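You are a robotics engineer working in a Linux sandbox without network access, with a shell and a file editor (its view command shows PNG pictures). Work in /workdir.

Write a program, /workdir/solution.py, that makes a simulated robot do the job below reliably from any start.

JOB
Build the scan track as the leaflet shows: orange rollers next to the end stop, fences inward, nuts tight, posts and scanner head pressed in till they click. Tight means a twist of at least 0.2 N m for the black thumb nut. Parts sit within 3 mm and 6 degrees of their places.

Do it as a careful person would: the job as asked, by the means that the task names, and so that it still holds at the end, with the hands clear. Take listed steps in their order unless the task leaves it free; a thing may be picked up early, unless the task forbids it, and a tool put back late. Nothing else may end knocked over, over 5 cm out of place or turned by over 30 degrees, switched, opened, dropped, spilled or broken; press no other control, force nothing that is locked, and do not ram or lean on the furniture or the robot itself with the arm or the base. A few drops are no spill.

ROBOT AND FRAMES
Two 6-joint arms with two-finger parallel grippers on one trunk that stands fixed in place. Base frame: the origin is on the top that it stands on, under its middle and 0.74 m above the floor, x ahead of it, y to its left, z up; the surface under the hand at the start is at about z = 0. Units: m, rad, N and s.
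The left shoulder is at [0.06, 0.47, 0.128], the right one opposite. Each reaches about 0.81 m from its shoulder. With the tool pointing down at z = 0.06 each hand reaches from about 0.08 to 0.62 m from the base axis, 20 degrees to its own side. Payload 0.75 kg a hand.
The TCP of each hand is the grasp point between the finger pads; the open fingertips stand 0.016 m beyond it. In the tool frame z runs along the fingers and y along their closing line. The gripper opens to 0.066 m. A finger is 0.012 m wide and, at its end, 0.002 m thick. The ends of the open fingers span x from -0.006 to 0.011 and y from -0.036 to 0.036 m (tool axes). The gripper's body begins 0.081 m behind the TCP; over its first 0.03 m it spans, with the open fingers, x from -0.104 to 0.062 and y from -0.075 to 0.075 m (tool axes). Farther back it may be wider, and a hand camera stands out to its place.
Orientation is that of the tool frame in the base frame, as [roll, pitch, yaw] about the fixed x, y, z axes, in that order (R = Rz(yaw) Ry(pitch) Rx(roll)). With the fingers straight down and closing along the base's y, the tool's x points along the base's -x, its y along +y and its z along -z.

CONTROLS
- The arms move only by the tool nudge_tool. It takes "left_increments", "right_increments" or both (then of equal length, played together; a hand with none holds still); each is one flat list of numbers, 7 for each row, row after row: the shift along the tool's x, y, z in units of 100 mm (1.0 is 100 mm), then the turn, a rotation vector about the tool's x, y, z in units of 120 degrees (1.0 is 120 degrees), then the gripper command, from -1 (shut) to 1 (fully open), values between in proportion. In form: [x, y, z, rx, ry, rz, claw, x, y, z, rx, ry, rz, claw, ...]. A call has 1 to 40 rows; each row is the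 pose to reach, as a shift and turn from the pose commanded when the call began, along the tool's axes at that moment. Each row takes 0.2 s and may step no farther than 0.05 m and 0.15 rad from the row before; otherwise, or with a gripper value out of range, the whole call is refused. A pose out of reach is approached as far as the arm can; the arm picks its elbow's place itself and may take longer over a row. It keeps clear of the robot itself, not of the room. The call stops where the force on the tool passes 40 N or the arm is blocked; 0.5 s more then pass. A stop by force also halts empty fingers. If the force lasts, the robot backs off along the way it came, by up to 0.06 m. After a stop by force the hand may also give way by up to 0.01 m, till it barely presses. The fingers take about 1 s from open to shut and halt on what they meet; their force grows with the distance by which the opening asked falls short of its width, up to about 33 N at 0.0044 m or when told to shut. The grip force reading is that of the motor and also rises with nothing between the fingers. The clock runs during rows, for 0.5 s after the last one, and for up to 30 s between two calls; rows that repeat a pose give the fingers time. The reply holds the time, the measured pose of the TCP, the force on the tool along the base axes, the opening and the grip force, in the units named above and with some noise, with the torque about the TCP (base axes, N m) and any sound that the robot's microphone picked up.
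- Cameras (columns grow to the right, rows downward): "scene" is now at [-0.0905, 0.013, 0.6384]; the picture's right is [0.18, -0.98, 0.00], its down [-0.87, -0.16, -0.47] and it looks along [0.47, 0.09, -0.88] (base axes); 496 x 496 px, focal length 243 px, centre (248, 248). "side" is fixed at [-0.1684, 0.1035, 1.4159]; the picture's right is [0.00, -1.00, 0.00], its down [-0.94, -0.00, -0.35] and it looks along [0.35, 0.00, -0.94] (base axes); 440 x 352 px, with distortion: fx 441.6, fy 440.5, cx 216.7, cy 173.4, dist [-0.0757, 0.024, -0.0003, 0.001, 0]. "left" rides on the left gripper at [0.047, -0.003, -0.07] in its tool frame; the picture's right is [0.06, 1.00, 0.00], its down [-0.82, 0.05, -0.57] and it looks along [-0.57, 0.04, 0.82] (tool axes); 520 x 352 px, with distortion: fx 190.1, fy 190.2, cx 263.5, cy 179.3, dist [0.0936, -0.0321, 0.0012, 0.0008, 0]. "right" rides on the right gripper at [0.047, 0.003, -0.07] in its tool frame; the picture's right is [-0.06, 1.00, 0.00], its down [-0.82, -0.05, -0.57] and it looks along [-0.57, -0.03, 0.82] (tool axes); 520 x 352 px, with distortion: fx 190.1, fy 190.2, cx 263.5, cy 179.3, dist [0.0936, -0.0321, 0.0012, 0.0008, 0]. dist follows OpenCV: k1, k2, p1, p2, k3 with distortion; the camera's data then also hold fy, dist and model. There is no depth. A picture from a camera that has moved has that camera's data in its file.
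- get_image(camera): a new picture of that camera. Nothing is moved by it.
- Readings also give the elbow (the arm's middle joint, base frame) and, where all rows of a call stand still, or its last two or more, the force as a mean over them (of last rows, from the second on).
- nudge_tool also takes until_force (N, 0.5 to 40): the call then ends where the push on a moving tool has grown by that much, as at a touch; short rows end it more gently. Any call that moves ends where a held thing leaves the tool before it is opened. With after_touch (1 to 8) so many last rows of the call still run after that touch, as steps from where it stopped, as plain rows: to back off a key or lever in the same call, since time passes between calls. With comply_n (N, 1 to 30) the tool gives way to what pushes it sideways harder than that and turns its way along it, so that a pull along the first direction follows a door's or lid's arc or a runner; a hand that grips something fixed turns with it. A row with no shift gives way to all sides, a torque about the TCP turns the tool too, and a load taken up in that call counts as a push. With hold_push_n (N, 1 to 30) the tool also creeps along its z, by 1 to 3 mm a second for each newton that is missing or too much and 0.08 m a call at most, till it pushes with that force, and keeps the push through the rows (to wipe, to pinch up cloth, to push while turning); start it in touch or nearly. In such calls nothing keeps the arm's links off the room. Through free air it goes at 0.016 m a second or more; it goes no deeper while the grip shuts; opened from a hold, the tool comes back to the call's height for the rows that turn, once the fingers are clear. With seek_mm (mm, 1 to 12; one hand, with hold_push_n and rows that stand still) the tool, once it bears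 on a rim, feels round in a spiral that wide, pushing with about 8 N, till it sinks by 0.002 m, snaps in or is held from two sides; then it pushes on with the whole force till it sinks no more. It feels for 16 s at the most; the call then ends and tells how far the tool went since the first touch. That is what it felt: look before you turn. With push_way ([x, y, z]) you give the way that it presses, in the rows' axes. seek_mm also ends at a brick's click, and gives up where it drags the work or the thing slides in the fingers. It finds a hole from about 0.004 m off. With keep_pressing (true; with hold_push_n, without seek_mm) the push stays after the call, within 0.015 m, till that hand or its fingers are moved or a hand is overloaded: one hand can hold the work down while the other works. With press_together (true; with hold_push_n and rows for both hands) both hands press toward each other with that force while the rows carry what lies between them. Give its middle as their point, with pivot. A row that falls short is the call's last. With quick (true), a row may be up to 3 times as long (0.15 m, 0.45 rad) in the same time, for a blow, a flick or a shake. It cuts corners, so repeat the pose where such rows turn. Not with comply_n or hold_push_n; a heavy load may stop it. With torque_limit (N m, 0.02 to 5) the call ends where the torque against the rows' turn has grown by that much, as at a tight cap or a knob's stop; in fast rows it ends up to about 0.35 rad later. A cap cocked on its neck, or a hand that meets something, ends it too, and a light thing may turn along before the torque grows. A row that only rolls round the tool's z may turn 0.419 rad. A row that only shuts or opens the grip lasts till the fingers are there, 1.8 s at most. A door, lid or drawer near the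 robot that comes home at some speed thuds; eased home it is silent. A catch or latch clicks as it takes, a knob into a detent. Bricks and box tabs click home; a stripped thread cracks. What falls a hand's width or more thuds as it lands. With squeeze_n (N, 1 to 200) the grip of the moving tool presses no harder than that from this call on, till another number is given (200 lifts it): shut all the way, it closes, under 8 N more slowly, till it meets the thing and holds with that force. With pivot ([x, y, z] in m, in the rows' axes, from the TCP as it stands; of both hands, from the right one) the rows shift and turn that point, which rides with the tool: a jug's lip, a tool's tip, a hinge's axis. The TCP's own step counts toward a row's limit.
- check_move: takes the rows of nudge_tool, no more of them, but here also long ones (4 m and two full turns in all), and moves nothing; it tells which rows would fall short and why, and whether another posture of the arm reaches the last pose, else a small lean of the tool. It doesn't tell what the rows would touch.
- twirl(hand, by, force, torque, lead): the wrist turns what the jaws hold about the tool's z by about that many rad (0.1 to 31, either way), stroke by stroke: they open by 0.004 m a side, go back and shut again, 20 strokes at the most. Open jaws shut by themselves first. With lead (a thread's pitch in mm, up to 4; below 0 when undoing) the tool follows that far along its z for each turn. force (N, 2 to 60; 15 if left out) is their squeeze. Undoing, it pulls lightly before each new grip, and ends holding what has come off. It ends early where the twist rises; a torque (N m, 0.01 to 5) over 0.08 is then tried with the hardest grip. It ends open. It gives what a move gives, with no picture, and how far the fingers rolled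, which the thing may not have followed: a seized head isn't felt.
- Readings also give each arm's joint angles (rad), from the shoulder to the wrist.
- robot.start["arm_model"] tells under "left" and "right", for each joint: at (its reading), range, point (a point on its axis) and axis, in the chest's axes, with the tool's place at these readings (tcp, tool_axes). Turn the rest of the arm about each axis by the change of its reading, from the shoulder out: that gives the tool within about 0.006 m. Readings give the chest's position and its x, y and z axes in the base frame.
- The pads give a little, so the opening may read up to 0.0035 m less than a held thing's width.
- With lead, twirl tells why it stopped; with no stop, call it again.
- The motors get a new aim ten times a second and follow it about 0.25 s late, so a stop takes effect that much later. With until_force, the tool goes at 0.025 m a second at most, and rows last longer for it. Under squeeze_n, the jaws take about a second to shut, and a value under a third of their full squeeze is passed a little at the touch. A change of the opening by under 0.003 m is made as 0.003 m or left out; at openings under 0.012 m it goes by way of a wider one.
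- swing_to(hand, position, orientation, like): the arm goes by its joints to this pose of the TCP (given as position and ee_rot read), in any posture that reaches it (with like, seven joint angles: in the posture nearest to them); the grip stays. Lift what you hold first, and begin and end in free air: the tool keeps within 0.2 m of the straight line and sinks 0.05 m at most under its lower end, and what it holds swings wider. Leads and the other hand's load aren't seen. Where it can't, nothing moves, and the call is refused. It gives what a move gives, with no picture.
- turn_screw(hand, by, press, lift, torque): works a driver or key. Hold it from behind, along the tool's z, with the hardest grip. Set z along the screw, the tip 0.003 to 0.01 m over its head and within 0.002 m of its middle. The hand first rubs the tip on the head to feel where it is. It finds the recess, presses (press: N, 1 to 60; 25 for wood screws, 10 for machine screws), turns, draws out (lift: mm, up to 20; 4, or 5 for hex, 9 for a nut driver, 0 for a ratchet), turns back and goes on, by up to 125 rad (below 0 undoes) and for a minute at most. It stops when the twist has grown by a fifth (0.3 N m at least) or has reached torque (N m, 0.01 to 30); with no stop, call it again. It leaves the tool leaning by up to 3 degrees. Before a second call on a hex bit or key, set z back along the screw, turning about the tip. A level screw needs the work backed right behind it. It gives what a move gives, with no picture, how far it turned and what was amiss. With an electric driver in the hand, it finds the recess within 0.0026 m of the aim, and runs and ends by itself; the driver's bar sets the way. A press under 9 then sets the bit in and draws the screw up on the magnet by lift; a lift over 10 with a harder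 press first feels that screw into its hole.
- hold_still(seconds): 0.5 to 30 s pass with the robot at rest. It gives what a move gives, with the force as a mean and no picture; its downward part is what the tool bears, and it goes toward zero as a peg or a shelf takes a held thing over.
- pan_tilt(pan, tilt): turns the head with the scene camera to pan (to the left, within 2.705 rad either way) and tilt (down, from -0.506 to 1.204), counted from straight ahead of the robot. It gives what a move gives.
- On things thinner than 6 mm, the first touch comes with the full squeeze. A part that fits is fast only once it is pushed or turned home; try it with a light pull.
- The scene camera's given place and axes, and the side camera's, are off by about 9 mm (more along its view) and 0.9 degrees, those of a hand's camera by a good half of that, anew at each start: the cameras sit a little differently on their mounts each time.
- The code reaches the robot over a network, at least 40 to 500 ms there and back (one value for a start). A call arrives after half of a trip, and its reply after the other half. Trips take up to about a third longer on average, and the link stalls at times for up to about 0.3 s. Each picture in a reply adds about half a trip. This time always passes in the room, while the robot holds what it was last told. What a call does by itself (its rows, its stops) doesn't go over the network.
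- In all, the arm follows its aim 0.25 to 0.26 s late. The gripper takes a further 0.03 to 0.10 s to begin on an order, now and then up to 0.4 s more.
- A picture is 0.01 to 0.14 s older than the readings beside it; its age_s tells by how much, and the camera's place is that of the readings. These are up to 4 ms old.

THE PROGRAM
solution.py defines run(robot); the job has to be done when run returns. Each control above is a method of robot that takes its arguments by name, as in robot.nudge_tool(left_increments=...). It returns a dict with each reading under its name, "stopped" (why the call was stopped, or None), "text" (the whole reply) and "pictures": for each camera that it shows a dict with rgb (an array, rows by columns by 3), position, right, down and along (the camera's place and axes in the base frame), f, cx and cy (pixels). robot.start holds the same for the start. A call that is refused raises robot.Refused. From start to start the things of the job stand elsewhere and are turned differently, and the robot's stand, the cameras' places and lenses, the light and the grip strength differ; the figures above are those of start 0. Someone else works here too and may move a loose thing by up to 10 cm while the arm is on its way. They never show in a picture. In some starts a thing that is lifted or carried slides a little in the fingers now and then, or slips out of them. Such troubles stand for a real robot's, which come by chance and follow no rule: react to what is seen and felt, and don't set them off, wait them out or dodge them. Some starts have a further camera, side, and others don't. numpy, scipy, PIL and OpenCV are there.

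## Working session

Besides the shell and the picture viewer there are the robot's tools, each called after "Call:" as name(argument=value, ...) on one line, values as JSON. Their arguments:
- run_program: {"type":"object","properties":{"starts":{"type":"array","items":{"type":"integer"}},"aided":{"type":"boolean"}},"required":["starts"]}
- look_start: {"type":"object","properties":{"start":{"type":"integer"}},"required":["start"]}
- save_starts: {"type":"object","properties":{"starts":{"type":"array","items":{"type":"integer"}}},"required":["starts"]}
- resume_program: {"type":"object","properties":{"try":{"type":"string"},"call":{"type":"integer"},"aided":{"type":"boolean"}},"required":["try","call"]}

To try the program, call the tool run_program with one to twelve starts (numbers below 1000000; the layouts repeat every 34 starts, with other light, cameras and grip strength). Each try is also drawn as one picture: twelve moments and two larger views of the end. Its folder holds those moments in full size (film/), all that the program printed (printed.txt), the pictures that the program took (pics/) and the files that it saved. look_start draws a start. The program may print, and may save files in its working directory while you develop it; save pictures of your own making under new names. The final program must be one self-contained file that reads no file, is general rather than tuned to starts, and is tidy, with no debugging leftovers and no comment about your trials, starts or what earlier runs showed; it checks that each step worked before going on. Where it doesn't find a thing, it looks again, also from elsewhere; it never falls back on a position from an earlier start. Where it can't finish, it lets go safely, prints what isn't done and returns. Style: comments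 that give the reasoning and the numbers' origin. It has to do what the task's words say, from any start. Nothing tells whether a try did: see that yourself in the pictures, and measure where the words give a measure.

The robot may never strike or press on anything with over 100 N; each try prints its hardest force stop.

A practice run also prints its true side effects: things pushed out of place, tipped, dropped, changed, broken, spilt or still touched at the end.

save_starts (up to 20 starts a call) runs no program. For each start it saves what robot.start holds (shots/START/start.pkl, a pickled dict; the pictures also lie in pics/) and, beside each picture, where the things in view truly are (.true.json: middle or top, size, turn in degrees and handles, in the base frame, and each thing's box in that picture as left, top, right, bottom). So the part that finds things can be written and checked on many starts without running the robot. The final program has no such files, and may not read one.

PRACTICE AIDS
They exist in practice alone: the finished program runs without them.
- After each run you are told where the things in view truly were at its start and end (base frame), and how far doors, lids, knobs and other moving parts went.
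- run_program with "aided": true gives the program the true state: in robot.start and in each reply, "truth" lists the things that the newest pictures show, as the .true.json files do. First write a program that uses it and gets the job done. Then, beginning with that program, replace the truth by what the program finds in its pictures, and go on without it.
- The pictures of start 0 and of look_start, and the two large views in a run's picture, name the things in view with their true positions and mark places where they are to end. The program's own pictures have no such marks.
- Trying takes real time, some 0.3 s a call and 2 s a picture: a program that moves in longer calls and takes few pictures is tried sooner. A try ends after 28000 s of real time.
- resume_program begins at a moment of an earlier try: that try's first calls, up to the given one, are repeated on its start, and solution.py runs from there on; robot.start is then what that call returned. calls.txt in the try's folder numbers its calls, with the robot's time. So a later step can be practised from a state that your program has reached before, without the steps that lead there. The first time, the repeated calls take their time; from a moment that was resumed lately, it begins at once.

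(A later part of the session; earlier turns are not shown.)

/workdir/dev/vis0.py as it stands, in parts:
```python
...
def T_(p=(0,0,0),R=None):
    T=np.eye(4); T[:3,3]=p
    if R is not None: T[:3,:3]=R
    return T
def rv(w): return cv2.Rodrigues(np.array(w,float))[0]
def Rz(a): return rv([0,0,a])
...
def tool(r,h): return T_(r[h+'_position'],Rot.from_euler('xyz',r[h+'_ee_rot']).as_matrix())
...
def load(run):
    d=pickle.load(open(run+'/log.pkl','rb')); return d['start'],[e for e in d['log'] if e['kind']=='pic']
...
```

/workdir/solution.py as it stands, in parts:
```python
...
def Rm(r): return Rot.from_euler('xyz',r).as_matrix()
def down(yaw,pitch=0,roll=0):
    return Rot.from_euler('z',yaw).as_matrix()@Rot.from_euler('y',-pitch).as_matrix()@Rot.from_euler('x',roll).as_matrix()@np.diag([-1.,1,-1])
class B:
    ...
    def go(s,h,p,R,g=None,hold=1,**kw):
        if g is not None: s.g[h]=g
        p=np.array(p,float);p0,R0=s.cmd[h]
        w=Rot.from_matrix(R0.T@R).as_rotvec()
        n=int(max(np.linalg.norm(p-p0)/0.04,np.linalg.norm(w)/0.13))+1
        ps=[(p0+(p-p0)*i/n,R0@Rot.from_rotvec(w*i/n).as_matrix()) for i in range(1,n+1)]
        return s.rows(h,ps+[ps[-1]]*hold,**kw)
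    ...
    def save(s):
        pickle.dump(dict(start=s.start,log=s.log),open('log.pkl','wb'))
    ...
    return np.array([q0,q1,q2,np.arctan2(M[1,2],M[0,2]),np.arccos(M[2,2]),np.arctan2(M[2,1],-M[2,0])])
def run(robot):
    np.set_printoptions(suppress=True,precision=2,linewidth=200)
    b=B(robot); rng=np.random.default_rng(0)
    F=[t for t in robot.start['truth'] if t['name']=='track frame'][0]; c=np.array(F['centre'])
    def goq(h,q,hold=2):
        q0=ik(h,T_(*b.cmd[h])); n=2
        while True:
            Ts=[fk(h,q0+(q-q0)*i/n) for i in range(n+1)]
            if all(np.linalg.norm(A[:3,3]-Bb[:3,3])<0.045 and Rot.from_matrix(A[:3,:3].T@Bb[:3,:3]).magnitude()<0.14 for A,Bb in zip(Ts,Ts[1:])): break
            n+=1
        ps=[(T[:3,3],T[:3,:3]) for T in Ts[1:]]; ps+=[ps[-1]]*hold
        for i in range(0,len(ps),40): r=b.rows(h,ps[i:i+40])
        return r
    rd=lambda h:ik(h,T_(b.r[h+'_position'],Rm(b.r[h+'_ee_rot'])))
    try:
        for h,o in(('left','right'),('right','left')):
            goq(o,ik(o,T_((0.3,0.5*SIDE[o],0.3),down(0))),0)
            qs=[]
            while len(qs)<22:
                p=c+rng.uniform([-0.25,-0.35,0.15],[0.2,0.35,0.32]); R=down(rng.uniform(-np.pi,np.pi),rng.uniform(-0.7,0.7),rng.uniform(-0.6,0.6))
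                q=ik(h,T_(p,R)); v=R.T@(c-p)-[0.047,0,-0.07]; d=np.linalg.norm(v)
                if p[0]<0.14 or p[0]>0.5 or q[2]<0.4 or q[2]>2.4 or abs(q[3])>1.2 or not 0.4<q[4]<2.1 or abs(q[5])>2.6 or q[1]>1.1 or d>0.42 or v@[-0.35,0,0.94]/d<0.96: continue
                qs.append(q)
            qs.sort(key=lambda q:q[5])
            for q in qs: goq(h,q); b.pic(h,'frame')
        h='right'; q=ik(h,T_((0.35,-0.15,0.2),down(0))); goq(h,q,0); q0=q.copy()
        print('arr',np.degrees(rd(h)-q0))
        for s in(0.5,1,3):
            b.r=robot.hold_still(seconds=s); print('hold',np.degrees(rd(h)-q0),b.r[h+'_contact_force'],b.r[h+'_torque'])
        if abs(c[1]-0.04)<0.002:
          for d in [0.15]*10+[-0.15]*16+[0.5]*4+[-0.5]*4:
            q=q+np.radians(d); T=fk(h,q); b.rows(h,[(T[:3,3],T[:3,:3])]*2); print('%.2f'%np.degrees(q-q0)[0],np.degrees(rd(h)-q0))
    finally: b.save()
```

View /workdir/view/a.png

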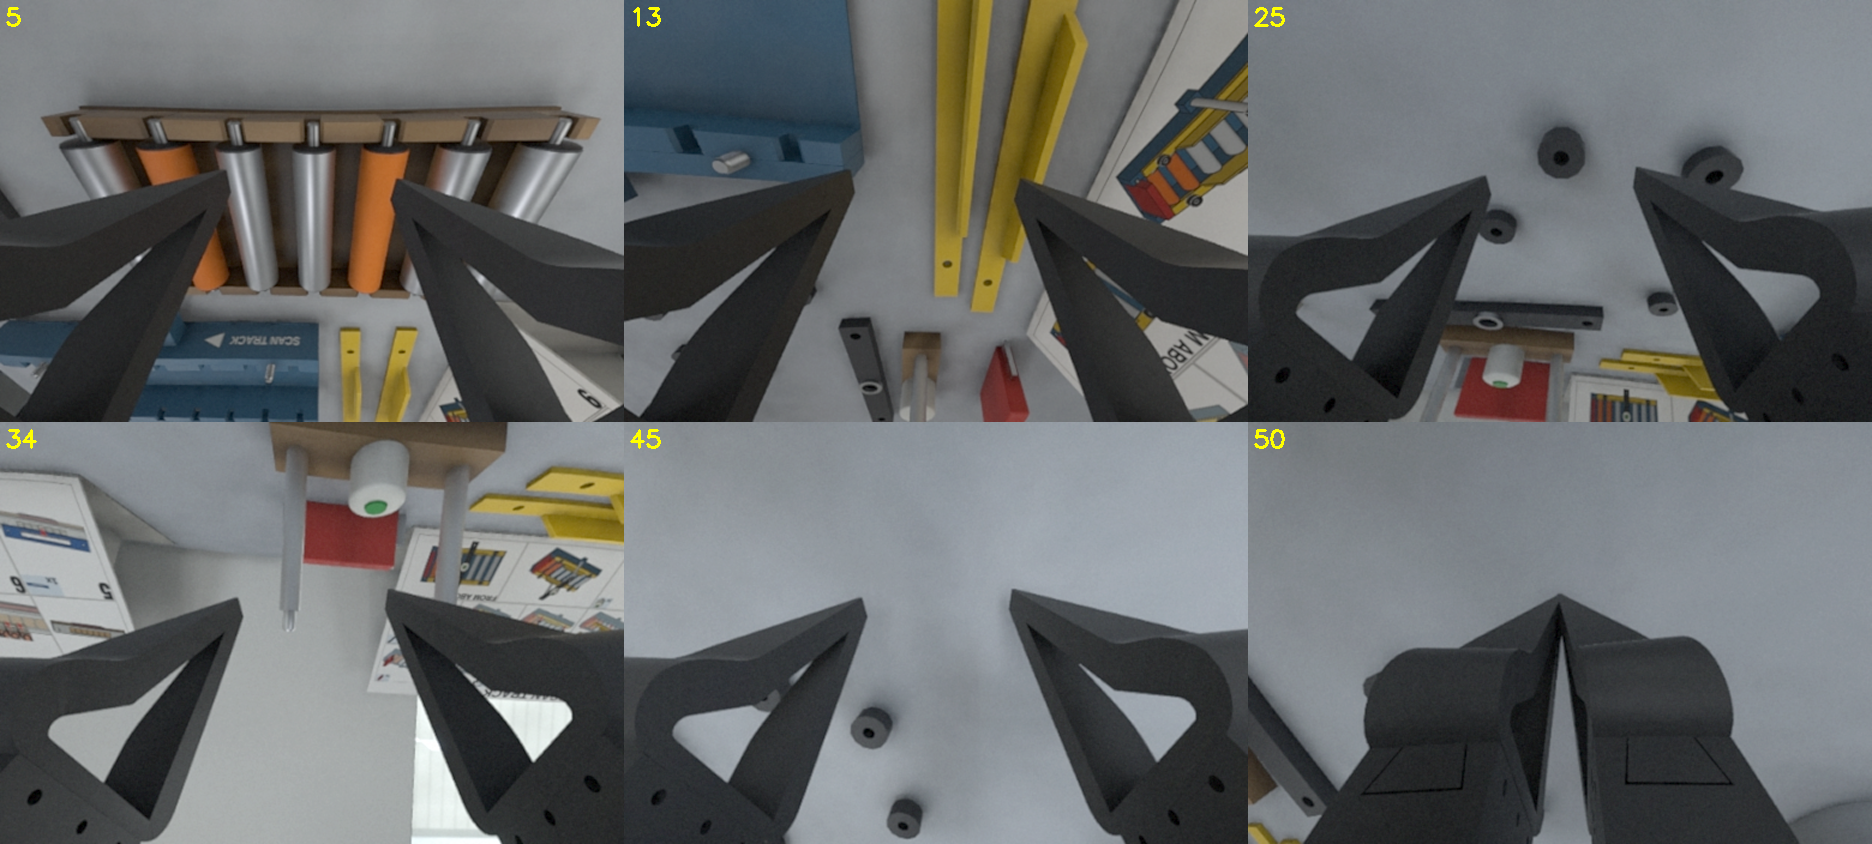

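```bash
cd /workdir
cat > dev/fr1.py <<'E'
import numpy as np,pickle,sys
sys.path.insert(0,'dev')
from vis0 import *
np.set_printoptions(suppress=True,linewidth=200,precision=2)
def Ry(a): return rv([0,a,0])
SIDE={'left':1,'right':-1}
def chain(h,q):
    A=[];T=T_((0.06,0.47*SIDE[h],0.128))
    for i,(off,ax) in enumerate((((0,0,0),2),((0,0,0),1),((0.05955,0,0.3),1),((0,0,0.3),2),((0,0,0),1),((0,0,0),2))):
        T=T@T_(off,rv(np.eye(3)[ax]*q[i])); A.append((T[:3,3].copy(),T[:3,ax].copy()))
    T=T@T_((0,0,0.1997)); J=np.array([np.r_[np.cross(a,T[:3,3]-p),a] for p,a in A]).T
    return T,J
def ik(h,T):
    w=T[:3,3]-0.1997*T[:3,2]-(0.06,0.47*SIDE[h],0.128); q0=np.arctan2(w[1],w[0]); r=np.hypot(w[0],w[1]); L1=np.hypot(0.05955,0.3); al=np.arctan2(0.05955,0.3)
    e=np.arccos(np.clip((r*r+w[2]**2-L1**2-0.09)/(2*L1*0.3),-1,1)); q1=np.arctan2(r,w[2])-np.arctan2(0.3*np.sin(e),L1+0.3*np.cos(e))-al; q2=e+al
    M=(Rz(q0)@Ry(q1+q2)).T@T[:3,:3]
    return np.array([q0,q1,q2,np.arctan2(M[1,2],M[0,2]),np.arccos(M[2,2]),np.arctan2(M[2,1],-M[2,0])])
import matplotlib
E
python -c "import matplotlib; print(matplotlib.__version__)"; sed -i '$d' dev/fr1.py; cat >> dev/fr1.py <<'E'
if __name__=='__main__':
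  for run in('006_start5','006_start8','006_start16','005_start0'):
    L=[e for e in pickle.load(open(f'runs/{run}/log.pkl','rb'))['log'] if e['kind']=='move']
    for h in SIDE:
        E=[];TA=[];Q=[]
        for e in L:
            if e['h']!=h: continue
            r=e['r']; qc=ik(h,T_(*e['cmd'])); q=ik(h,tool(r,h)); T,J=chain(h,q); E.append(qc-q); TA.append(-J.T@np.r_[r[h+'_contact_force'],r[h+'_torque']]); Q.append(q)
        E=np.array(E);TA=np.array(TA)
        print(run,h,len(E))
        out=[]
        for j in range(6):
            A=np.c_[E[:,j],np.ones(len(E))]; x=np.linalg.lstsq(A,TA[:,j],rcond=None)[0]; out.append('K%.0f b%.2f res%.2f sd%.2f'%(*x,np.std(A@x-TA[:,j]),np.std(TA[:,j])))
        print('  ',' | '.join(out))
  print(r['text'])
E
python dev/fr1.py
```

```text
006_start5 left 23
   K-8 b-0.03 res0.46 sd0.47 | K-28 b-0.09 res0.42 sd0.50 | K129 b1.04 res0.64 sd1.38 | K-1 b0.06 res0.18 sd0.18 | K-72 b-0.08 res0.94 sd0.98 | K2 b0.03 res0.04 sd0.04
006_start5 right 58
   K13 b0.05 res0.35 sd0.35 | K24 b-0.08 res0.51 sd0.56 | K42 b-0.15 res0.87 sd0.95 | K11 b-0.03 res0.16 sd0.17 | K28 b-0.20 res0.64 sd0.65 | K5 b0.01 res0.04 sd0.05
006_start8 left 23
   K-19 b0.25 res0.35 sd0.36 | K2 b-0.18 res0.41 sd0.41 | K99 b0.07 res0.91 sd1.19 | K0 b0.01 res0.16 sd0.16 | K-23 b-0.09 res0.86 sd0.86 | K3 b-0.00 res0.03 sd0.04
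006_start8 right 24
   K-1 b-0.07 res0.30 sd0.30 | K21 b0.02 res0.41 sd0.45 | K-3 b-0.08 res1.17 sd1.17 | K0 b0.02 res0.18 sd0.18 | K52 b0.16 res0.74 sd0.82 | K3 b0.03 res0.03 sd0.03
006_start16 left 23
   K2 b-0.03 res0.27 sd0.27 | K-8 b-0.17 res0.45 sd0.46 | K62 b0.06 res0.94 sd1.14 | K4 b0.06 res0.17 sd0.17 | K5 b-0.12 res0.69 sd0.69 | K1 b0.01 res0.02 sd0.03
006_start16 right 24
   K3 b-0.02 res0.40 sd0.40 | K-17 b-0.28 res0.47 sd0.51 | K79 b0.12 res0.86 sd1.21 | K-2 b0.01 res0.15 sd0.15 | K-69 b-0.42 res0.88 sd0.95 | K-2 b0.02 res0.03 sd0.03
005_start0 left 18
   K-11 b-0.07 res0.22 sd0.22 | K-8 b-0.10 res0.35 sd0.36 | K100 b-0.01 res0.71 sd1.21 | K9 b-0.06 res0.06 sd0.07 | K-44 b0.02 res0.75 sd0.79 | K3 b0.01 res0.04 sd0.04
005_start0 right 37
   K0 b-0.02 res0.28 sd0.28 | K-3 b-0.00 res0.35 sd0.37 | K5 b0.22 res0.95 sd0.98 | K-0 b0.01 res0.12 sd0.12 | K-5 b0.16 res0.62 sd0.64 | K-0 b-0.00 res0.03 sd0.03
t: 135.8
left_position: [0.3001, 0.4398, 0.2495]
left_ee_rot: [-3.131, -0.002, 3.14]
left_contact_force: [0.2, 0.7, -1.6]
left_mean force: [0.11, 0.0, 0.14]
left_torque: [0.01, 0.04, -0.01]
left_finger_gap: 0.066
left_finger_force: 0.0
left_joint angles: [0.117, -0.384, 0.0, 1.885, 0.01, 1.641, 0.115]
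left_elbow: [0.0028, 0.477, 0.4291]
right_position: [0.1196, -0.1984, 0.0423]
right_ee_rot: [-3.107, -0.276, -1.953]
right_contact_force: [0.2, 0.2, -0.6]
right_mean force: [0.16, -0.12, 0.3]
right_torque: [-0.07, 0.03, 0.02]
right_finger_gap: 0.0
right_finger_force: 26.2
right_joint angles: [1.349, 0.122, 0.0, 2.108, 0.01, 1.189, 0.15]
right_elbow: [0.081, -0.3769, 0.419]
right joints allow a turn about the tool's z of: [2.793, -3.142]
chest position: [0.0, -0.0, 0.128]
chest axes: [[1.0, 0.0, 0.0], [0.0, 1.0, 0.0], [0.0, 0.0, 1.0]]
head pan, tilt: [0.185, 1.077]Traceback (most recent call last):
  File "<string>", line 1, in <module>
    import matplotlib; print(matplotlib.__version__)
    ^^^^^^^^^^^^^^^^^
ModuleNotFoundError: No module named 'matplotlib'
```

```bash
cd /workdir && cat > dev/fr2.py <<'E'
from fr1 import *
def grav(q):
    re=0.3*np.sin(q[1])+0.06*np.cos(q[1]); rf=0.3*np.sin(q[1]+q[2]); R=Ry(q[1]+q[2]); R5=R@Rz(q[3]); z=(R5@Ry(q[4]))[:,2]
    m=np.cross(z,[0,0,-0.05]); t3=1.18*rf+m[1]
    return 9.81*np.array([0,2.0*re+t3,t3,m@R[:,2],m@R5[:,1],0])
for run,h in(('006_start8','left'),('006_start5','right'),('005_start0','right')):
    L=[e for e in pickle.load(open(f'runs/{run}/log.pkl','rb'))['log'] if e['kind']=='move' and e['h']==h]
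    qp=None; print(run,h)
    for e in L[:24]:
        r=e['r']; qc=ik(h,T_(*e['cmd'])); q=ik(h,tool(r,h)); T,J=chain(h,q)
        if qp is not None: print(np.round(np.degrees(qc-qp)).astype(int),'lag',np.degrees(qc-q),'g',np.round(grav(q)[1:5],1),'F',r[h+'_contact_force'],r[h+'_torque'])
        qp=qc
E
python dev/fr2.py; tail -42 runs/006_start5/printed.txt
```

```text
006_start8 left
[ 17 -38  49 -11 -23  19] lag [ 0.73 -0.52 -0.08 -1.41 -0.11  0.72] g [3.3 3.7 0.2 0.2] F [1.3, -2.3, 2.6] [0.06, 0.02, 0.04]
[ -2  29 -25   5   2  14] lag [ 0.05 -0.36 -0.34 -0.98 -0.29  0.57] g [6.2 3.6 0.2 0.2] F [-2.1, 4.1, -1.6] [-0.08, 0.04, 0.06]
[ -4  17 -19   4   7   6] lag [ 0.05 -0.36 -0.68 -1.05 -0.04  0.23] g [7.6 3.6 0.1 0.1] F [-3.4, 6.8, -2.2] [-0.04, 0.03, 0.04]
[-13  -5  -9  22  24   0] lag [ 0.16 -1.67 -0.92 -0.86  0.17  0.2 ] g [ 7.1  3.3 -0.1  0. ] F [0.5, 0.5, -2.1] [-0.04, 0.07, 0.02]
[  8  -3  25 -12 -32  18] lag [ 0.22 -1.61 -0.02 -1.34 -0.18  0.47] g [7.1 3.6 0.  0.1] F [2.5, -6.5, 0.0] [0.07, 0.01, 0.03]
[ 11   3  -6 -11  17  14] lag [-0.06 -0.27 -0.3  -1.16 -0.08  0.34] g [7.1 3.5 0.1 0. ] F [-3.2, 4.7, -2.0] [0.0, -0.08, 0.06]
[ -2 -10  -6  -4   3  22] lag [ 0.28 -1.51 -0.35 -1.56 -0.25  0.61] g [6.3 3.4 0.2 0.1] F [-1.1, -0.7, -2.1] [-0.01, -0.05, 0.03]
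[-28   7  -5  38  11   4] lag [ 0.45 -0.83 -0.21 -0.94 -0.46  0.34] g [ 6.8  3.4 -0.1  0. ] F [-0.8, 5.9, -2.6] [-0.05, 0.01, 0.05]
[ 22  -9  27 -26 -33  38] lag [ 0.51 -1.87  0.87 -1.36 -0.54  0.82] g [6.3 3.6 0.1 0.1] F [1.7, -5.6, 0.6] [0.04, 0.0, 0.04]
[-15 -16  19  33   2   5] lag [ 0.13 -1.4   0.03 -1.06 -0.24  1.07] g [ 4.6  3.5 -0.2  0.1] F [0.9, -3.0, -0.1] [-0.04, 0.01, 0.07]
[ 33  20 -23 -46  12  23] lag [ 0.19  0.   -0.6  -1.17 -0.13  0.5 ] g [6.4 3.5 0.2 0. ] F [-4.0, 2.6, -2.2] [-0.01, -0.06, 0.08]
[-40  19 -38  38  22   2] lag [ 0.32 -0.78 -0.62 -0.91 -0.11  0.35] g [ 7.9  3.3 -0.1 -0. ] F [-1.1, 4.4, -0.3] [0.04, 0.05, 0.04]
[ 33 -46  62 -29 -30   4] lag [ 0.82 -1.05  0.26 -1.33  0.08  0.85] g [3.9 3.6 0.1 0.1] F [1.8, -4.3, 1.2] [0.04, 0.01, 0.0]
[  2 -16  24 -12 -29  16] lag [ 0.65 -0.64  0.2  -1.63 -0.12  1.11] g [2.4 3.7 0.1 0.2] F [0.9, -2.5, 0.5] [0.05, 0.04, 0.01]
[  1  47 -84   9  56  29] lag [ 0.55 -0.29 -0.2  -0.88 -0.19  0.39] g [6.6 3.2 0.1 0.1] F [-4.7, 4.7, -4.4] [-0.05, 0.02, -0.01]
[-18  -2  -1  17   0   1] lag [ 0.53 -1.58 -0.12 -1.03 -0.47  0.34] g [ 6.5  3.2 -0.   0.1] F [1.1, -2.3, 0.9] [0.01, 0.04, 0.04]
[-26  10   5  38  12   1] lag [ 0.35 -0.51 -0.31 -0.82  0.13  0.49] g [ 7.3  3.3 -0.3 -0. ] F [-1.5, -0.1, 1.0] [-0.06, 0.03, 0.0]
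[ 52 -35  54 -68 -50  33] lag [ 0.55 -1.24  0.82 -1.63 -0.21  0.76] g [4.6 3.6 0.2 0.1] F [3.4, -2.2, 0.7] [0.09, 0.01, 0.02]
[-39 -14   3  46   1   5] lag [ 0.53 -0.96  0.03 -1.34 -0.07  0.85] g [ 3.2  3.7 -0.1  0.2] F [1.6, -2.8, 2.3] [-0.04, 0.0, 0.01]
[  9  -2  22  -2 -28   7] lag [ 0.68 -1.18  0.48 -1.85 -0.63  1.28] g [ 3.   3.7 -0.1  0.3] F [1.1, -4.4, 1.0] [0.05, 0.05, 0.0]
[ 47  39 -43 -63  57   9] lag [ 0.14 -0.26  0.26 -1.03  0.05  0.22] g [ 6.4  3.3  0.4 -0.1] F [-4.1, 2.3, -1.8] [-0.01, -0.07, 0.0]
[  32  -40   17   48    8 -134] lag [ 0.03 -0.23  0.13  0.37  0.34 -0.66] g [2.4 3.4 0.  0. ] F [2.3, 0.1, 2.2] [0.0, -0.07, -0.06]
006_start5 right
[  78   48  -54  -25  -19 -137] lag [-0.13  0.04 -0.15  0.24 -0.33 -0.58] g [7.2 3.5 0.2 0.2] F [-1.9, -6.6, -3.2] [0.04, 0.06, -0.02]
[17 14 -9 -9 19  1] lag [-0.35 -0.38  0.3   0.47 -0.29  0.26] g [8.1 3.3 0.3 0. ] F [-0.6, -7.8, -2.1] [0.03, 0.05, 0.0]
[  7 -60  83 -12 -48  66] lag [-0.07 -0.41 -0.19  1.   -0.06 -0.64] g [2.9 3.7 0.3 0.1] F [1.0, 3.0, 2.0] [-0.05, 0.01, -0.03]
[-55  32 -50  54  31  14] lag [-0.15  0.43 -0.6   0.05  0.21  0.56] g [ 6.   3.5 -0.1  0.1] F [-4.0, -2.4, -3.1] [-0.01, -0.09, 0.04]
[ 33  18 -17 -26  14   0] lag [-0.28  0.42 -0.89  0.23  0.38 -0.1 ] g [ 7.4  3.4  0.2 -0. ] F [-1.9, -7.3, -2.6] [0.04, 0.03, 0.05]
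[ 19  13 -16 -20   8   8] lag [-0.42  0.21 -0.7   0.31  0.12  0.32] g [ 8.3  3.3  0.3 -0. ] F [0.3, -8.5, -2.1] [0.05, 0.0, 0.12]
[-48 -30  32  62 -23  26] lag [-0.23 -0.7   0.02  0.3   0.13  0.27] g [ 6.2  3.5 -0.2  0.1] F [4.1, 4.6, 2.3] [-0.05, -0.04, 0.08]
[ 14 -13   9 -20 -13   1] lag [ 0.02 -0.75  0.43  0.24 -0.29 -0.12] g [ 5.1  3.6 -0.   0.2] F [3.3, 2.7, 2.4] [-0.07, 0.06, 0.04]
[ -2 -13  40  -6 -40  11] lag [-0.37 -0.4  -0.02 -0.01  0.06  0.25] g [3.7 3.7 0.  0.3] F [2.2, 2.3, 0.4] [-0.08, 0.0, 0.02]
[  1  18 -38  20  53  29] lag [-0.15  0.34 -0.51  0.48  0.1   0.36] g [ 5.4  3.5 -0.1  0.1] F [-1.9, -4.0, -2.6] [0.06, -0.09, 0.06]
[ 17  15 -30 -23  19   4] lag [-0.14  0.45 -0.9   0.27  0.34  0.09] g [6.6 3.3 0.  0. ] F [-2.1, -6.3, -3.4] [0.01, 0.04, 0.02]
[-17   6   8  11 -18   1] lag [-0.16 -0.29  1.4   0.39 -0.66  0.21] g [ 7.4  3.5 -0.   0.1] F [0.4, 1.2, 2.3] [-0.09, -0.03, 0.04]
[ 27 -29  44 -29 -15  14] lag [ 0.09 -1.1   0.47  0.69  0.01 -0.22] g [4.7 3.5 0.2 0. ] F [0.9, 3.7, 1.5] [-0.07, 0.02, 0.05]
[-22  -3 -12  33  -7  16] lag [-0.54 -0.41 -1.06  0.63  0.18  0.01] g [ 4.6  3.7 -0.1  0.2] F [-0.4, 0.2, -2.2] [-0.06, -0.09, 0.02]
[ 25  11   0 -41  15   7] lag [-0.04  0.21 -0.57  0.44  0.06 -0.01] g [5.4 3.5 0.2 0. ] F [-0.4, -4.1, -2.2] [-0.04, 0.03, 0.04]
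[-15  17 -29  22  11   0] lag [-0.49  0.18 -0.34  0.66 -0.15 -0.08] g [6.9 3.5 0.1 0. ] F [-2.4, -4.9, -3.3] [0.07, 0.0, 0.0]
[ 17  -2  15 -30 -13  11] lag [-0.05 -1.06  0.3   0.32 -0.12  0.3 ] g [6.9 3.5 0.3 0. ] F [0.2, 3.9, 0.7] [-0.02, 0.06, 0.0]
[-33  -1 -19  50   5  14] lag [-0.19 -1.05 -0.58  0.38  0.06  0.43] g [ 6.9  3.6 -0.1  0.2] F [-0.1, 0.8, -1.7] [0.04, -0.07, 0.04]
[-6 14 -5 22  5  3] lag [-0.19 -0.03 -0.17  0.36  0.06  0.42] g [ 7.8  3.5 -0.3  0.1] F [-4.7, -6.3, -2.5] [0.02, -0.11, 0.01]
[ 35  14 -26 -58  30   5] lag [-0.18 -1.34  2.37  0.59 -1.17  1.01] g [ 8.5  3.2  0.2 -0.1] F [0.1, -6.4, -1.5] [0.04, 0.02, 0.07]
[-30 -51  55  31 -45  16] lag [-0.57 -0.45 -0.18  0.58  0.41  0.33] g [ 4.7  3.6 -0.   0.2] F [2.3, 3.8, 2.0] [-0.07, -0.03, 0.05]
[ 30   2  12 -37  -6  14] lag [-0.18  0.5  -0.18  0.72  0.05 -0.33] g [4.9 3.7 0.2 0.2] F [0.5, 0.2, 0.7] [0.02, 0.0, 0.03]
[-38  14 -15  30  23 -71] lag [-0.29  0.3  -0.31  0.27  0.14 -0.5 ] g [6.  3.5 0.  0. ] F [-3.2, -2.6, -1.5] [0.0, -0.03, -0.03]
005_start0 right
[  7   3   9   1 -23   2] lag [ 0.19  0.37  0.58  0.35 -0.46  0.43] g [ 8.   3.6 -0.   0.1] F [0.3, -0.4, 1.0] [-0.04, -0.02, 0.03]
[ 3 -1  2  6 -5 25] lag [ 0.13 -0.41  0.45  0.68 -0.28  0.17] g [ 8.1  3.6 -0.1  0.1] F [0.7, 3.3, 1.1] [-0.11, 0.0, 0.04]
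[-15   0   0  -7  -1 -64] lag [-0.05 -0.52  0.3  -0.22 -0.59 -0.39] g [ 8.1  3.6 -0.   0.1] F [-0.6, -1.1, -1.3] [-0.02, 0.02, -0.02]
[  8  -3  17   2 -32  40] lag [ 0.24 -1.12  0.35 -0.06 -0.38  0.53] g [ 7.9  3.7 -0.   0.3] F [2.2, 5.5, 0.0] [-0.02, 0.02, 0.04]
[-10 -14  -5  14  38  48] lag [-0.25 -0.55 -0.98  0.02  0.37  0.39] g [ 6.6  3.6 -0.1  0.1] F [1.1, 1.6, -1.0] [0.02, -0.05, -0.04]
[   2    0    0  -18   -7 -130] lag [-0.21 -0.56 -0.23 -0.15  0.1  -0.22] g [6.7 3.6 0.  0.2] F [0.3, 1.9, -1.2] [0.09, 0.03, -0.01]
[ -3 -13   7   6  19  67] lag [-0.24  0.07 -0.63  0.15  0.67  0.18] g [ 5.2  3.5 -0.   0.1] F [2.3, 4.2, 1.8] [0.0, -0.02, 0.03]
[  8   5  28  -4 -22  88] lag [0.23 0.89 0.05 0.17 0.08 0.14] g [5.4 3.3 0.  0. ] F [0.3, 0.0, 1.0] [0.03, -0.03, 0.06]
[ -2   0  15   0 -15  -2] lag [-0.36  0.9  -0.14  0.06  0.17 -0.42] g [5.1 2.9 0.  0. ] F [-0.1, 1.3, 1.2] [-0.02, 0.04, -0.03]
[ 12  -1   7 -22  -6  26] lag [ 0.3  -0.28  0.1   0.2   0.13 -0.14] g [ 4.8  2.8  0.1 -0. ] F [0.5, 3.8, -0.9] [-0.04, 0.05, 0.05]
[-28  14 -21  45  27 -50] lag [-0.16  0.75 -0.51 -0.08  0.19 -0.13] g [ 6.1  2.8 -0.2 -0.2] F [-2.9, -2.3, 0.6] [-0.02, -0.1, 0.01]
[  6 -14  16 -23 -22  72] lag [ 0.21 -0.15 -0.13 -0.42  0.48  0.35] g [ 5.   2.9 -0.   0. ] F [1.9, 3.1, -0.3] [-0.03, 0.02, 0.01]
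[-16   3 -18   0  16 -73] lag [-0.06  0.58 -0.5  -0.5  -0.04 -0.  ] g [ 5.6  3.3 -0.   0. ] F [-3.2, -1.3, -0.1] [0.01, -0.05, -0.02]
[-2  7  2  0 -9 -2] lag [-0.07  0.77 -0.04 -0.58 -0.13  0.09] g [ 6.   3.1 -0.   0. ] F [0.5, -0.2, 1.1] [-0.05, 0.05, -0.06]
[ -6  -9  14  -4 -10  -4] lag [-0.04 -0.21 -0.25 -1.09 -0.02  0.14] g [5.1 3.  0.  0. ] F [3.6, 2.0, -0.3] [0.01, 0.06, -0.07]
[ 16  17 -26  -1  10  15] lag [ 0.26  0.37 -0.44 -0.72  0.05  0.48] g [6.8 3.2 0.  0. ] F [-3.2, -2.6, 0.4] [0.06, 0.01, 0.03]
[  2 -22  27 -33 -18  23] lag [ 0.35 -0.09 -0.33 -0.58  0.53  0.1 ] g [4.8 3.2 0.2 0.1] F [2.9, 3.0, -0.2] [-0.04, 0.09, -0.04]
[  2 -10  17 -30  -3  27] lag [ 0.46 -0.26 -0.01 -0.07  0.65 -0.53] g [ 3.6  3.1  0.3 -0.1] F [2.3, 2.1, 0.4] [0.0, 0.03, 0.0]
[  8  17 -32  26  15 -21] lag [ 0.28  0.4  -0.58 -0.32  0.08 -0.05] g [5.7 3.4 0.3 0.1] F [-1.2, -3.6, -0.5] [-0.01, -0.05, -0.02]
[-21   1 -26  42  39 -41] lag [ 0.24  1.01 -1.32 -0.74  0.55  0.31] g [ 5.7  3.5 -0.   0. ] F [-3.8, -2.8, -2.6] [0.02, -0.03, -0.03]
[-11  39 -61   7  32  -7] lag [-0.93  4.75 -7.02  0.25  4.43 -0.45] g [ 8.1  3.1 -0.  -0.1] F [-4.8, -1.3, -2.6] [0.18, -0.33, -0.05]
[ -7 -32  54  -7 -32 -97] lag [-1.05  4.12 -7.2  -0.2   3.92 -1.31] g [ 6.1  3.5 -0.   0. ] F [5.0, 2.2, 1.5] [-0.01, 0.06, -0.05]
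[-15 -14  39  30 -33 -15] lag [-0.3   2.87 -4.59 -1.36  2.    1.63] g [ 4.7  3.3 -0.2  0. ] F [4.1, 1.2, 0.0] [-0.01, 0.0, 0.0]
arr [ 0.29 -0.3   0.31 -0.27 -0.14  0.5 ]
hold [ 0.3  -0.28  0.27 -0.27 -0.11  0.51] [-0.8, -1.4, -0.8] [-0.05, -0.04, -0.04]
hold [ 0.3  -0.25  0.21 -0.27 -0.08  0.51] [-2.2, -0.8, -2.3] [-0.02, -0.05, -0.06]
hold [ 0.27 -0.24  0.17 -0.24 -0.1   0.48] [-1.4, -1.7, -0.4] [-0.01, -0.01, -0.08]
0.15 [ 0.27 -0.11  0.24  0.32  0.12  0.48]
0.30 [0.29 0.13 0.19 0.21 0.29 0.49]
0.45 [0.29 0.16 0.17 0.21 0.29 0.49]
0.60 [0.29 0.21 0.29 0.39 0.27 0.49]
0.75 [0.56 0.35 0.5  0.66 0.39 0.75]
0.90 [0.62 0.69 0.5  0.83 0.73 0.85]
1.05 [0.67 0.63 0.91 1.05 0.56 0.89]
1.20 [1.01 0.8  1.01 1.25 0.85 0.92]
1.35 [1.11 1.16 0.8  1.26 1.31 1.07]
1.50 [1.19 1.05 1.43 1.44 1.02 1.19]
1.35 [1.16 1.09 1.4  1.54 1.24 1.16]
1.20 [1.2  1.12 1.35 1.45 1.18 1.19]
1.05 [1.19 1.21 1.19 1.07 1.08 1.15]
0.90 [1.2  1.16 1.24 1.01 0.71 1.17]
0.75 [1.15 1.19 1.19 1.   0.74 1.11]
0.60 [1.06 1.13 0.95 0.61 0.7  1.04]
0.45 [0.91 1.12 0.96 0.49 0.23 0.78]
0.30 [0.71 1.18 0.57 0.42 0.36 0.48]
0.15 [0.56 1.16 0.33 0.32 0.31 0.34]
0.00 [0.3  1.08 0.24 0.22 0.23 0.08]
-0.15 [ 0.24  0.78  0.21 -0.14 -0.07  0.03]
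-0.30 [ 0.    0.61  0.15 -0.17 -0.41 -0.09]
-0.45 [-0.14  0.58  0.02 -0.22 -0.37 -0.22]
-0.60 [-0.15  0.34 -0.04 -0.56 -0.53 -0.23]
-0.75 [-0.33 -0.16 -0.19 -0.57 -1.23 -0.42]
-0.90 [-0.46 -0.2  -0.19 -0.77 -1.14 -0.54]
-0.40 [-0.47 -0.16 -0.3  -0.63 -0.64 -0.55]
0.10 [-0.18 -0.18 -0.01 -0.08 -0.32 -0.27]
0.60 [0.27 0.17 0.45 0.43 0.19 0.35]
1.10 [0.9  0.7  0.84 0.83 0.82 1.07]
0.60 [0.88 0.73 0.8  0.66 0.77 1.  ]
0.10 [0.48 0.73 0.66 0.18 0.13 0.44]
-0.40 [-0.03  0.65  0.15 -0.25 -0.36 -0.06]
-0.90 [-0.58  0.2  -0.48 -0.58 -0.7  -0.66]
```

```bash
cd /workdir && python - <<'E'
s=open('solution.py').read()
s=s[:s.index('def run(robot):')]+'''
def run(robot):
    np.set_printoptions(suppress=True,precision=2,linewidth=200)
    b=B(robot); rng=np.random.default_rng(0); h='right'
    rd=lambda h:ik(h,T_(b.r[h+'_position'],Rm(b.r[h+'_ee_rot'])))
    def show(tag):
        print(tag,'t',b.r['t'],'lag',np.degrees(ik(h,T_(*b.cmd[h]))-rd(h)),'dp',(b.cmd[h][0]-b.r[h+'_position'])*1e3,'F',b.r[h+'_contact_force'],b.r[h+'_torque'],b.r['stopped'])
    def swing(p,R):
        q=ik(h,T_(p,R)); t=time.time()
        b.r=robot.swing_to(hand=h,position=[float(x) for x in p],orientation=[float(x) for x in Rot.from_matrix(R).as_euler('xyz')],like=[float(x) for x in np.insert(q,2,0)])
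        b.cmd[h]=(np.array(p,float),R); b.log.append(dict(kind='move',h=h,cmd=b.cmd[h],r={k:v for k,v in b.r.items() if k!='pictures'})); show('swing')
    try:
        swing((0.29,-0.1,0.2),down(0)); print(b.r['text'])
        swing((0.29,-0.1,0.2),down(0))
        b.g[h]=-1
        for k in range(14):
            b.go(h,rng.uniform([0.15,-0.3,0.2],[0.35,-0.05,0.26]),down(rng.uniform(0,1.5),rng.uniform(0,0.4),rng.uniform(-0.3,0.3)),hold=2); show('go')
        for p,R in(((0.29,-0.09),down(1.0)),((0.15,-0.23),down(1.0)),((0.29,-0.09),down(1.0,0.6))):
            swing((*p,0.15),R)
            b.go(h,(*p,0.05),R); show('near')
            for z in(0.02,0.01,0,-0.01,-0.02,0,0.02):
                b.go(h,(*p,z),R); show('z%.3f'%z)
            b.go(h,(*p,0.15),R)
        p=(0.29,-0.09); R=down(1.0); swing((*p,0.15),R); b.go(h,(*p,0.05),R)
        b.go(h,(*p,-0.03),R,until_force=6); show('until'); print(b.r['text'])
        b.cmd[h]=(np.array(b.r[h+'_position']),Rm(b.r[h+'_ee_rot'])); p0,R0=b.cmd[h]
        b.go(h,p0,R0); show('zero')
        for z in(0.04,0.1,0.04): b.go(h,p0+[0,0,z],R0,hold=2); show('up')
        b.go(h,p0+[0,0,0.003],R0); b.go(h,p0+[0,0,0.003],R0,hold=15,hold_push_n=15); show('push'); print(b.r['text'])
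        for z in(0.003,0.04,0.1,0.08): b.go(h,p0+[0,0,z],R0,hold=2); show('up')
        print(robot.check_move(right_increments=[0,0,-0.3,0,0,0,1])['text'])
    finally: b.save()
'''
open('solution.py','w').write(s)
E
```

```text
(no output)
```

Call:
run_program(starts=[0])

```text
start 0: the program ran to its end; ended at 91 s after 60 calls; force stops 6, the hardest at 50 N; side effects: none; picture: runs/007_start0/film.png
truly, at the start (base frame, m): track frame middle [0.235, 0.196, 0.03], turned -180.0 degrees; steel roller middle [0.278, 0.44, 0.024], turned 180.0 degrees; steel roller middle [0.368, 0.44, 0.024], turned 0.0 degrees; steel roller middle [0.416, 0.44, 0.024], turned 180.0 degrees; steel roller middle [0.506, 0.44, 0.024], turned 0.0 degrees; steel roller middle [0.554, 0.44, 0.024], turned 180.0 degrees; brake roller middle [0.322, 0.44, 0.024], turned 0.0 degrees; brake roller middle [0.46, 0.44, 0.024], turned 0.0 degrees; end stop middle [0.573, -0.184, 0.033], turned -1.0 degrees; guide rail middle [0.469, 0.107, 0.015], turned -86.0 degrees; guide rail middle [0.529, 0.113, 0.015], turned -88.0 degrees; arch beam middle [0.406, -0.198, 0.008], turned -84.0 degrees; black thumb nut middle [0.207, -0.054, 0.007], turned -62.0 degrees; black thumb nut middle [0.205, -0.135, 0.007], turned 141.0 degrees; black thumb nut middle [0.348, -0.028, 0.007], turned 139.0 degrees; black thumb nut middle [0.267, -0.176, 0.007], turned 81.0 degrees
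truly, at the end (base frame, m): track frame middle [0.235, 0.196, 0.03], turned -180.0 degrees; steel roller middle [0.278, 0.44, 0.024], turned 180.0 degrees; steel roller middle [0.368, 0.44, 0.024], turned 0.0 degrees; steel roller middle [0.416, 0.44, 0.024], turned 180.0 degrees; steel roller middle [0.506, 0.44, 0.024], turned 0.0 degrees; steel roller middle [0.554, 0.44, 0.024], turned 180.0 degrees; brake roller middle [0.322, 0.44, 0.024], turned 0.0 degrees; brake roller middle [0.46, 0.44, 0.024], turned 0.0 degrees; end stop middle [0.573, -0.184, 0.033], turned -1.0 degrees; guide rail middle [0.469, 0.107, 0.015], turned -86.0 degrees; guide rail middle [0.529, 0.113, 0.015], turned -88.0 degrees; arch beam middle [0.406, -0.198, 0.008], turned -84.0 degrees; black thumb nut middle [0.207, -0.054, 0.007], turned -62.0 degrees; black thumb nut middle [0.205, -0.135, 0.007], turned 141.0 degrees; black thumb nut middle [0.348, -0.028, 0.007], turned 139.0 degrees; black thumb nut middle [0.267, -0.176, 0.007], turned 81.0 degrees
0
right_joint angles: [1.033, 0.452, 0.0, 1.653, 0.0, 1.044, 0.028]
right_elbow: [0.1549, -0.3111, 0.3718]
right joints allow a turn about the tool's z of: [2.967, -2.967]
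chest position: [0.0, -0.0, 0.128]
chest axes: [[1.0, 0.0, 0.0], [0.0, 1.0, 0.0], [0.0, 0.0, 1.0]]
head pan, tilt: [0.185, 1.077]
stops so far: 6, the hardest at 50 N
stopped in row 2 (right hand): the force on the tool changed by as much as was asked; the commanded pose now lies on the row's line, as far along as the tool got
zero t 76.7 lag [-0.03  0.06 -0.11  0.07  0.16 -0.12] dp [0. 0. 0.] F [-0.1, 1.4, 1.0] [-0.04, 0.05, 0.0] None
up t 78.1 lag [ 0.07 -0.68 -1.14  0.09  0.62 -0.08] dp [ 2.   4.9 10.6] F [0.5, 0.1, -2.5] [0.06, -0.02, -0.02] None
up t 79.5 lag [ 0.23 -0.62 -1.05  0.09  0.59 -0.02] dp [-0.1  3.8 10.1] F [0.2, -0.5, -2.3] [0.03, -0.05, 0.0] None
up t 80.9 lag [ 0.11  0.46  0.22  0.01  0.12 -0.01] dp [-1.9 -1.4 -4.6] F [0.0, 0.0, 2.1] [-0.1, 0.01, -0.01] None
push t 85.8 lag [-0.08 -0.06 -0.62  0.1   1.72 -0.07] dp [-0.8 -1.9  3.3] F [-2.7, -5.3, 16.3] [-0.12, 0.06, 0.07] None
t: 85.8
left_position: [0.3406, 0.2424, 0.2703]
left_ee_rot: [3.129, -0.012, 3.138]
left_contact_force: [0.0, -0.3, -0.9]
left_mean force: [-0.01, 0.03, -0.1]
left_torque: [0.03, 0.03, 0.03]
left_finger_gap: 0.066
left_finger_force: 0.1
left_joint angles: [0.682, 0.028, 0.0, 1.396, -0.002, 1.735, 0.677]
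left_elbow: [0.113, 0.4269, 0.426]
right_position: [0.2868, -0.0887, 0.0194]
right_ee_rot: [-3.141, 0.011, -2.135]
right_contact_force: [-2.7, -5.3, 16.3]
right_mean force: [-2.66, -4.48, 14.45]
right_torque: [-0.12, 0.06, 0.07]
right_finger_gap: 0.0
right_finger_force: 0.1
right_joint angles: [1.035, 0.449, 0.0, 1.658, -0.002, 1.025, 0.028]
right_elbow: [0.154, -0.3119, 0.3719]
right joints allow a turn about the tool's z of: [2.967, -2.967]
chest position: [0.0, -0.0, 0.128]
chest axes: [[1.0, 0.0, 0.0001], [0.0, 1.0, -0.0001], [-0.0001, 0.0001, 1.0]]
head pan, tilt: [0.185, 1.077]
stops so far: 6, the hardest at 50 N
up t 87.0 lag [-0.08 -0.06 -0.62  0.1   1.72 -0.07] dp [-0.8 -1.9  3.3] F [-2.4, -4.7, 16.0] [-0.13, 0.07, 0.04] None
up t 88.2 lag [ 0.03 -1.88 -1.88  0.1   2.72 -0.01] dp [ 1.6  3.7 23.3] F [1.3, 1.1, -1.9] [0.03, 0.0, -0.01] None
up t 89.6 lag [ 0.06 -1.31 -2.83  0.2   3.05 -0.23] dp [ 1.   3.9 24.3] F [-0.4, 0.1, -1.9] [0.02, -0.09, 0.01] None
up t 90.8 lag [ 0.08 -0.46 -1.45  0.15  2.72 -0.08] dp [-1.8 -0.9 10.8] F [0.7, 0.7, 1.3] [-0.04, -0.03, 0.0] None
every row is in reach
```

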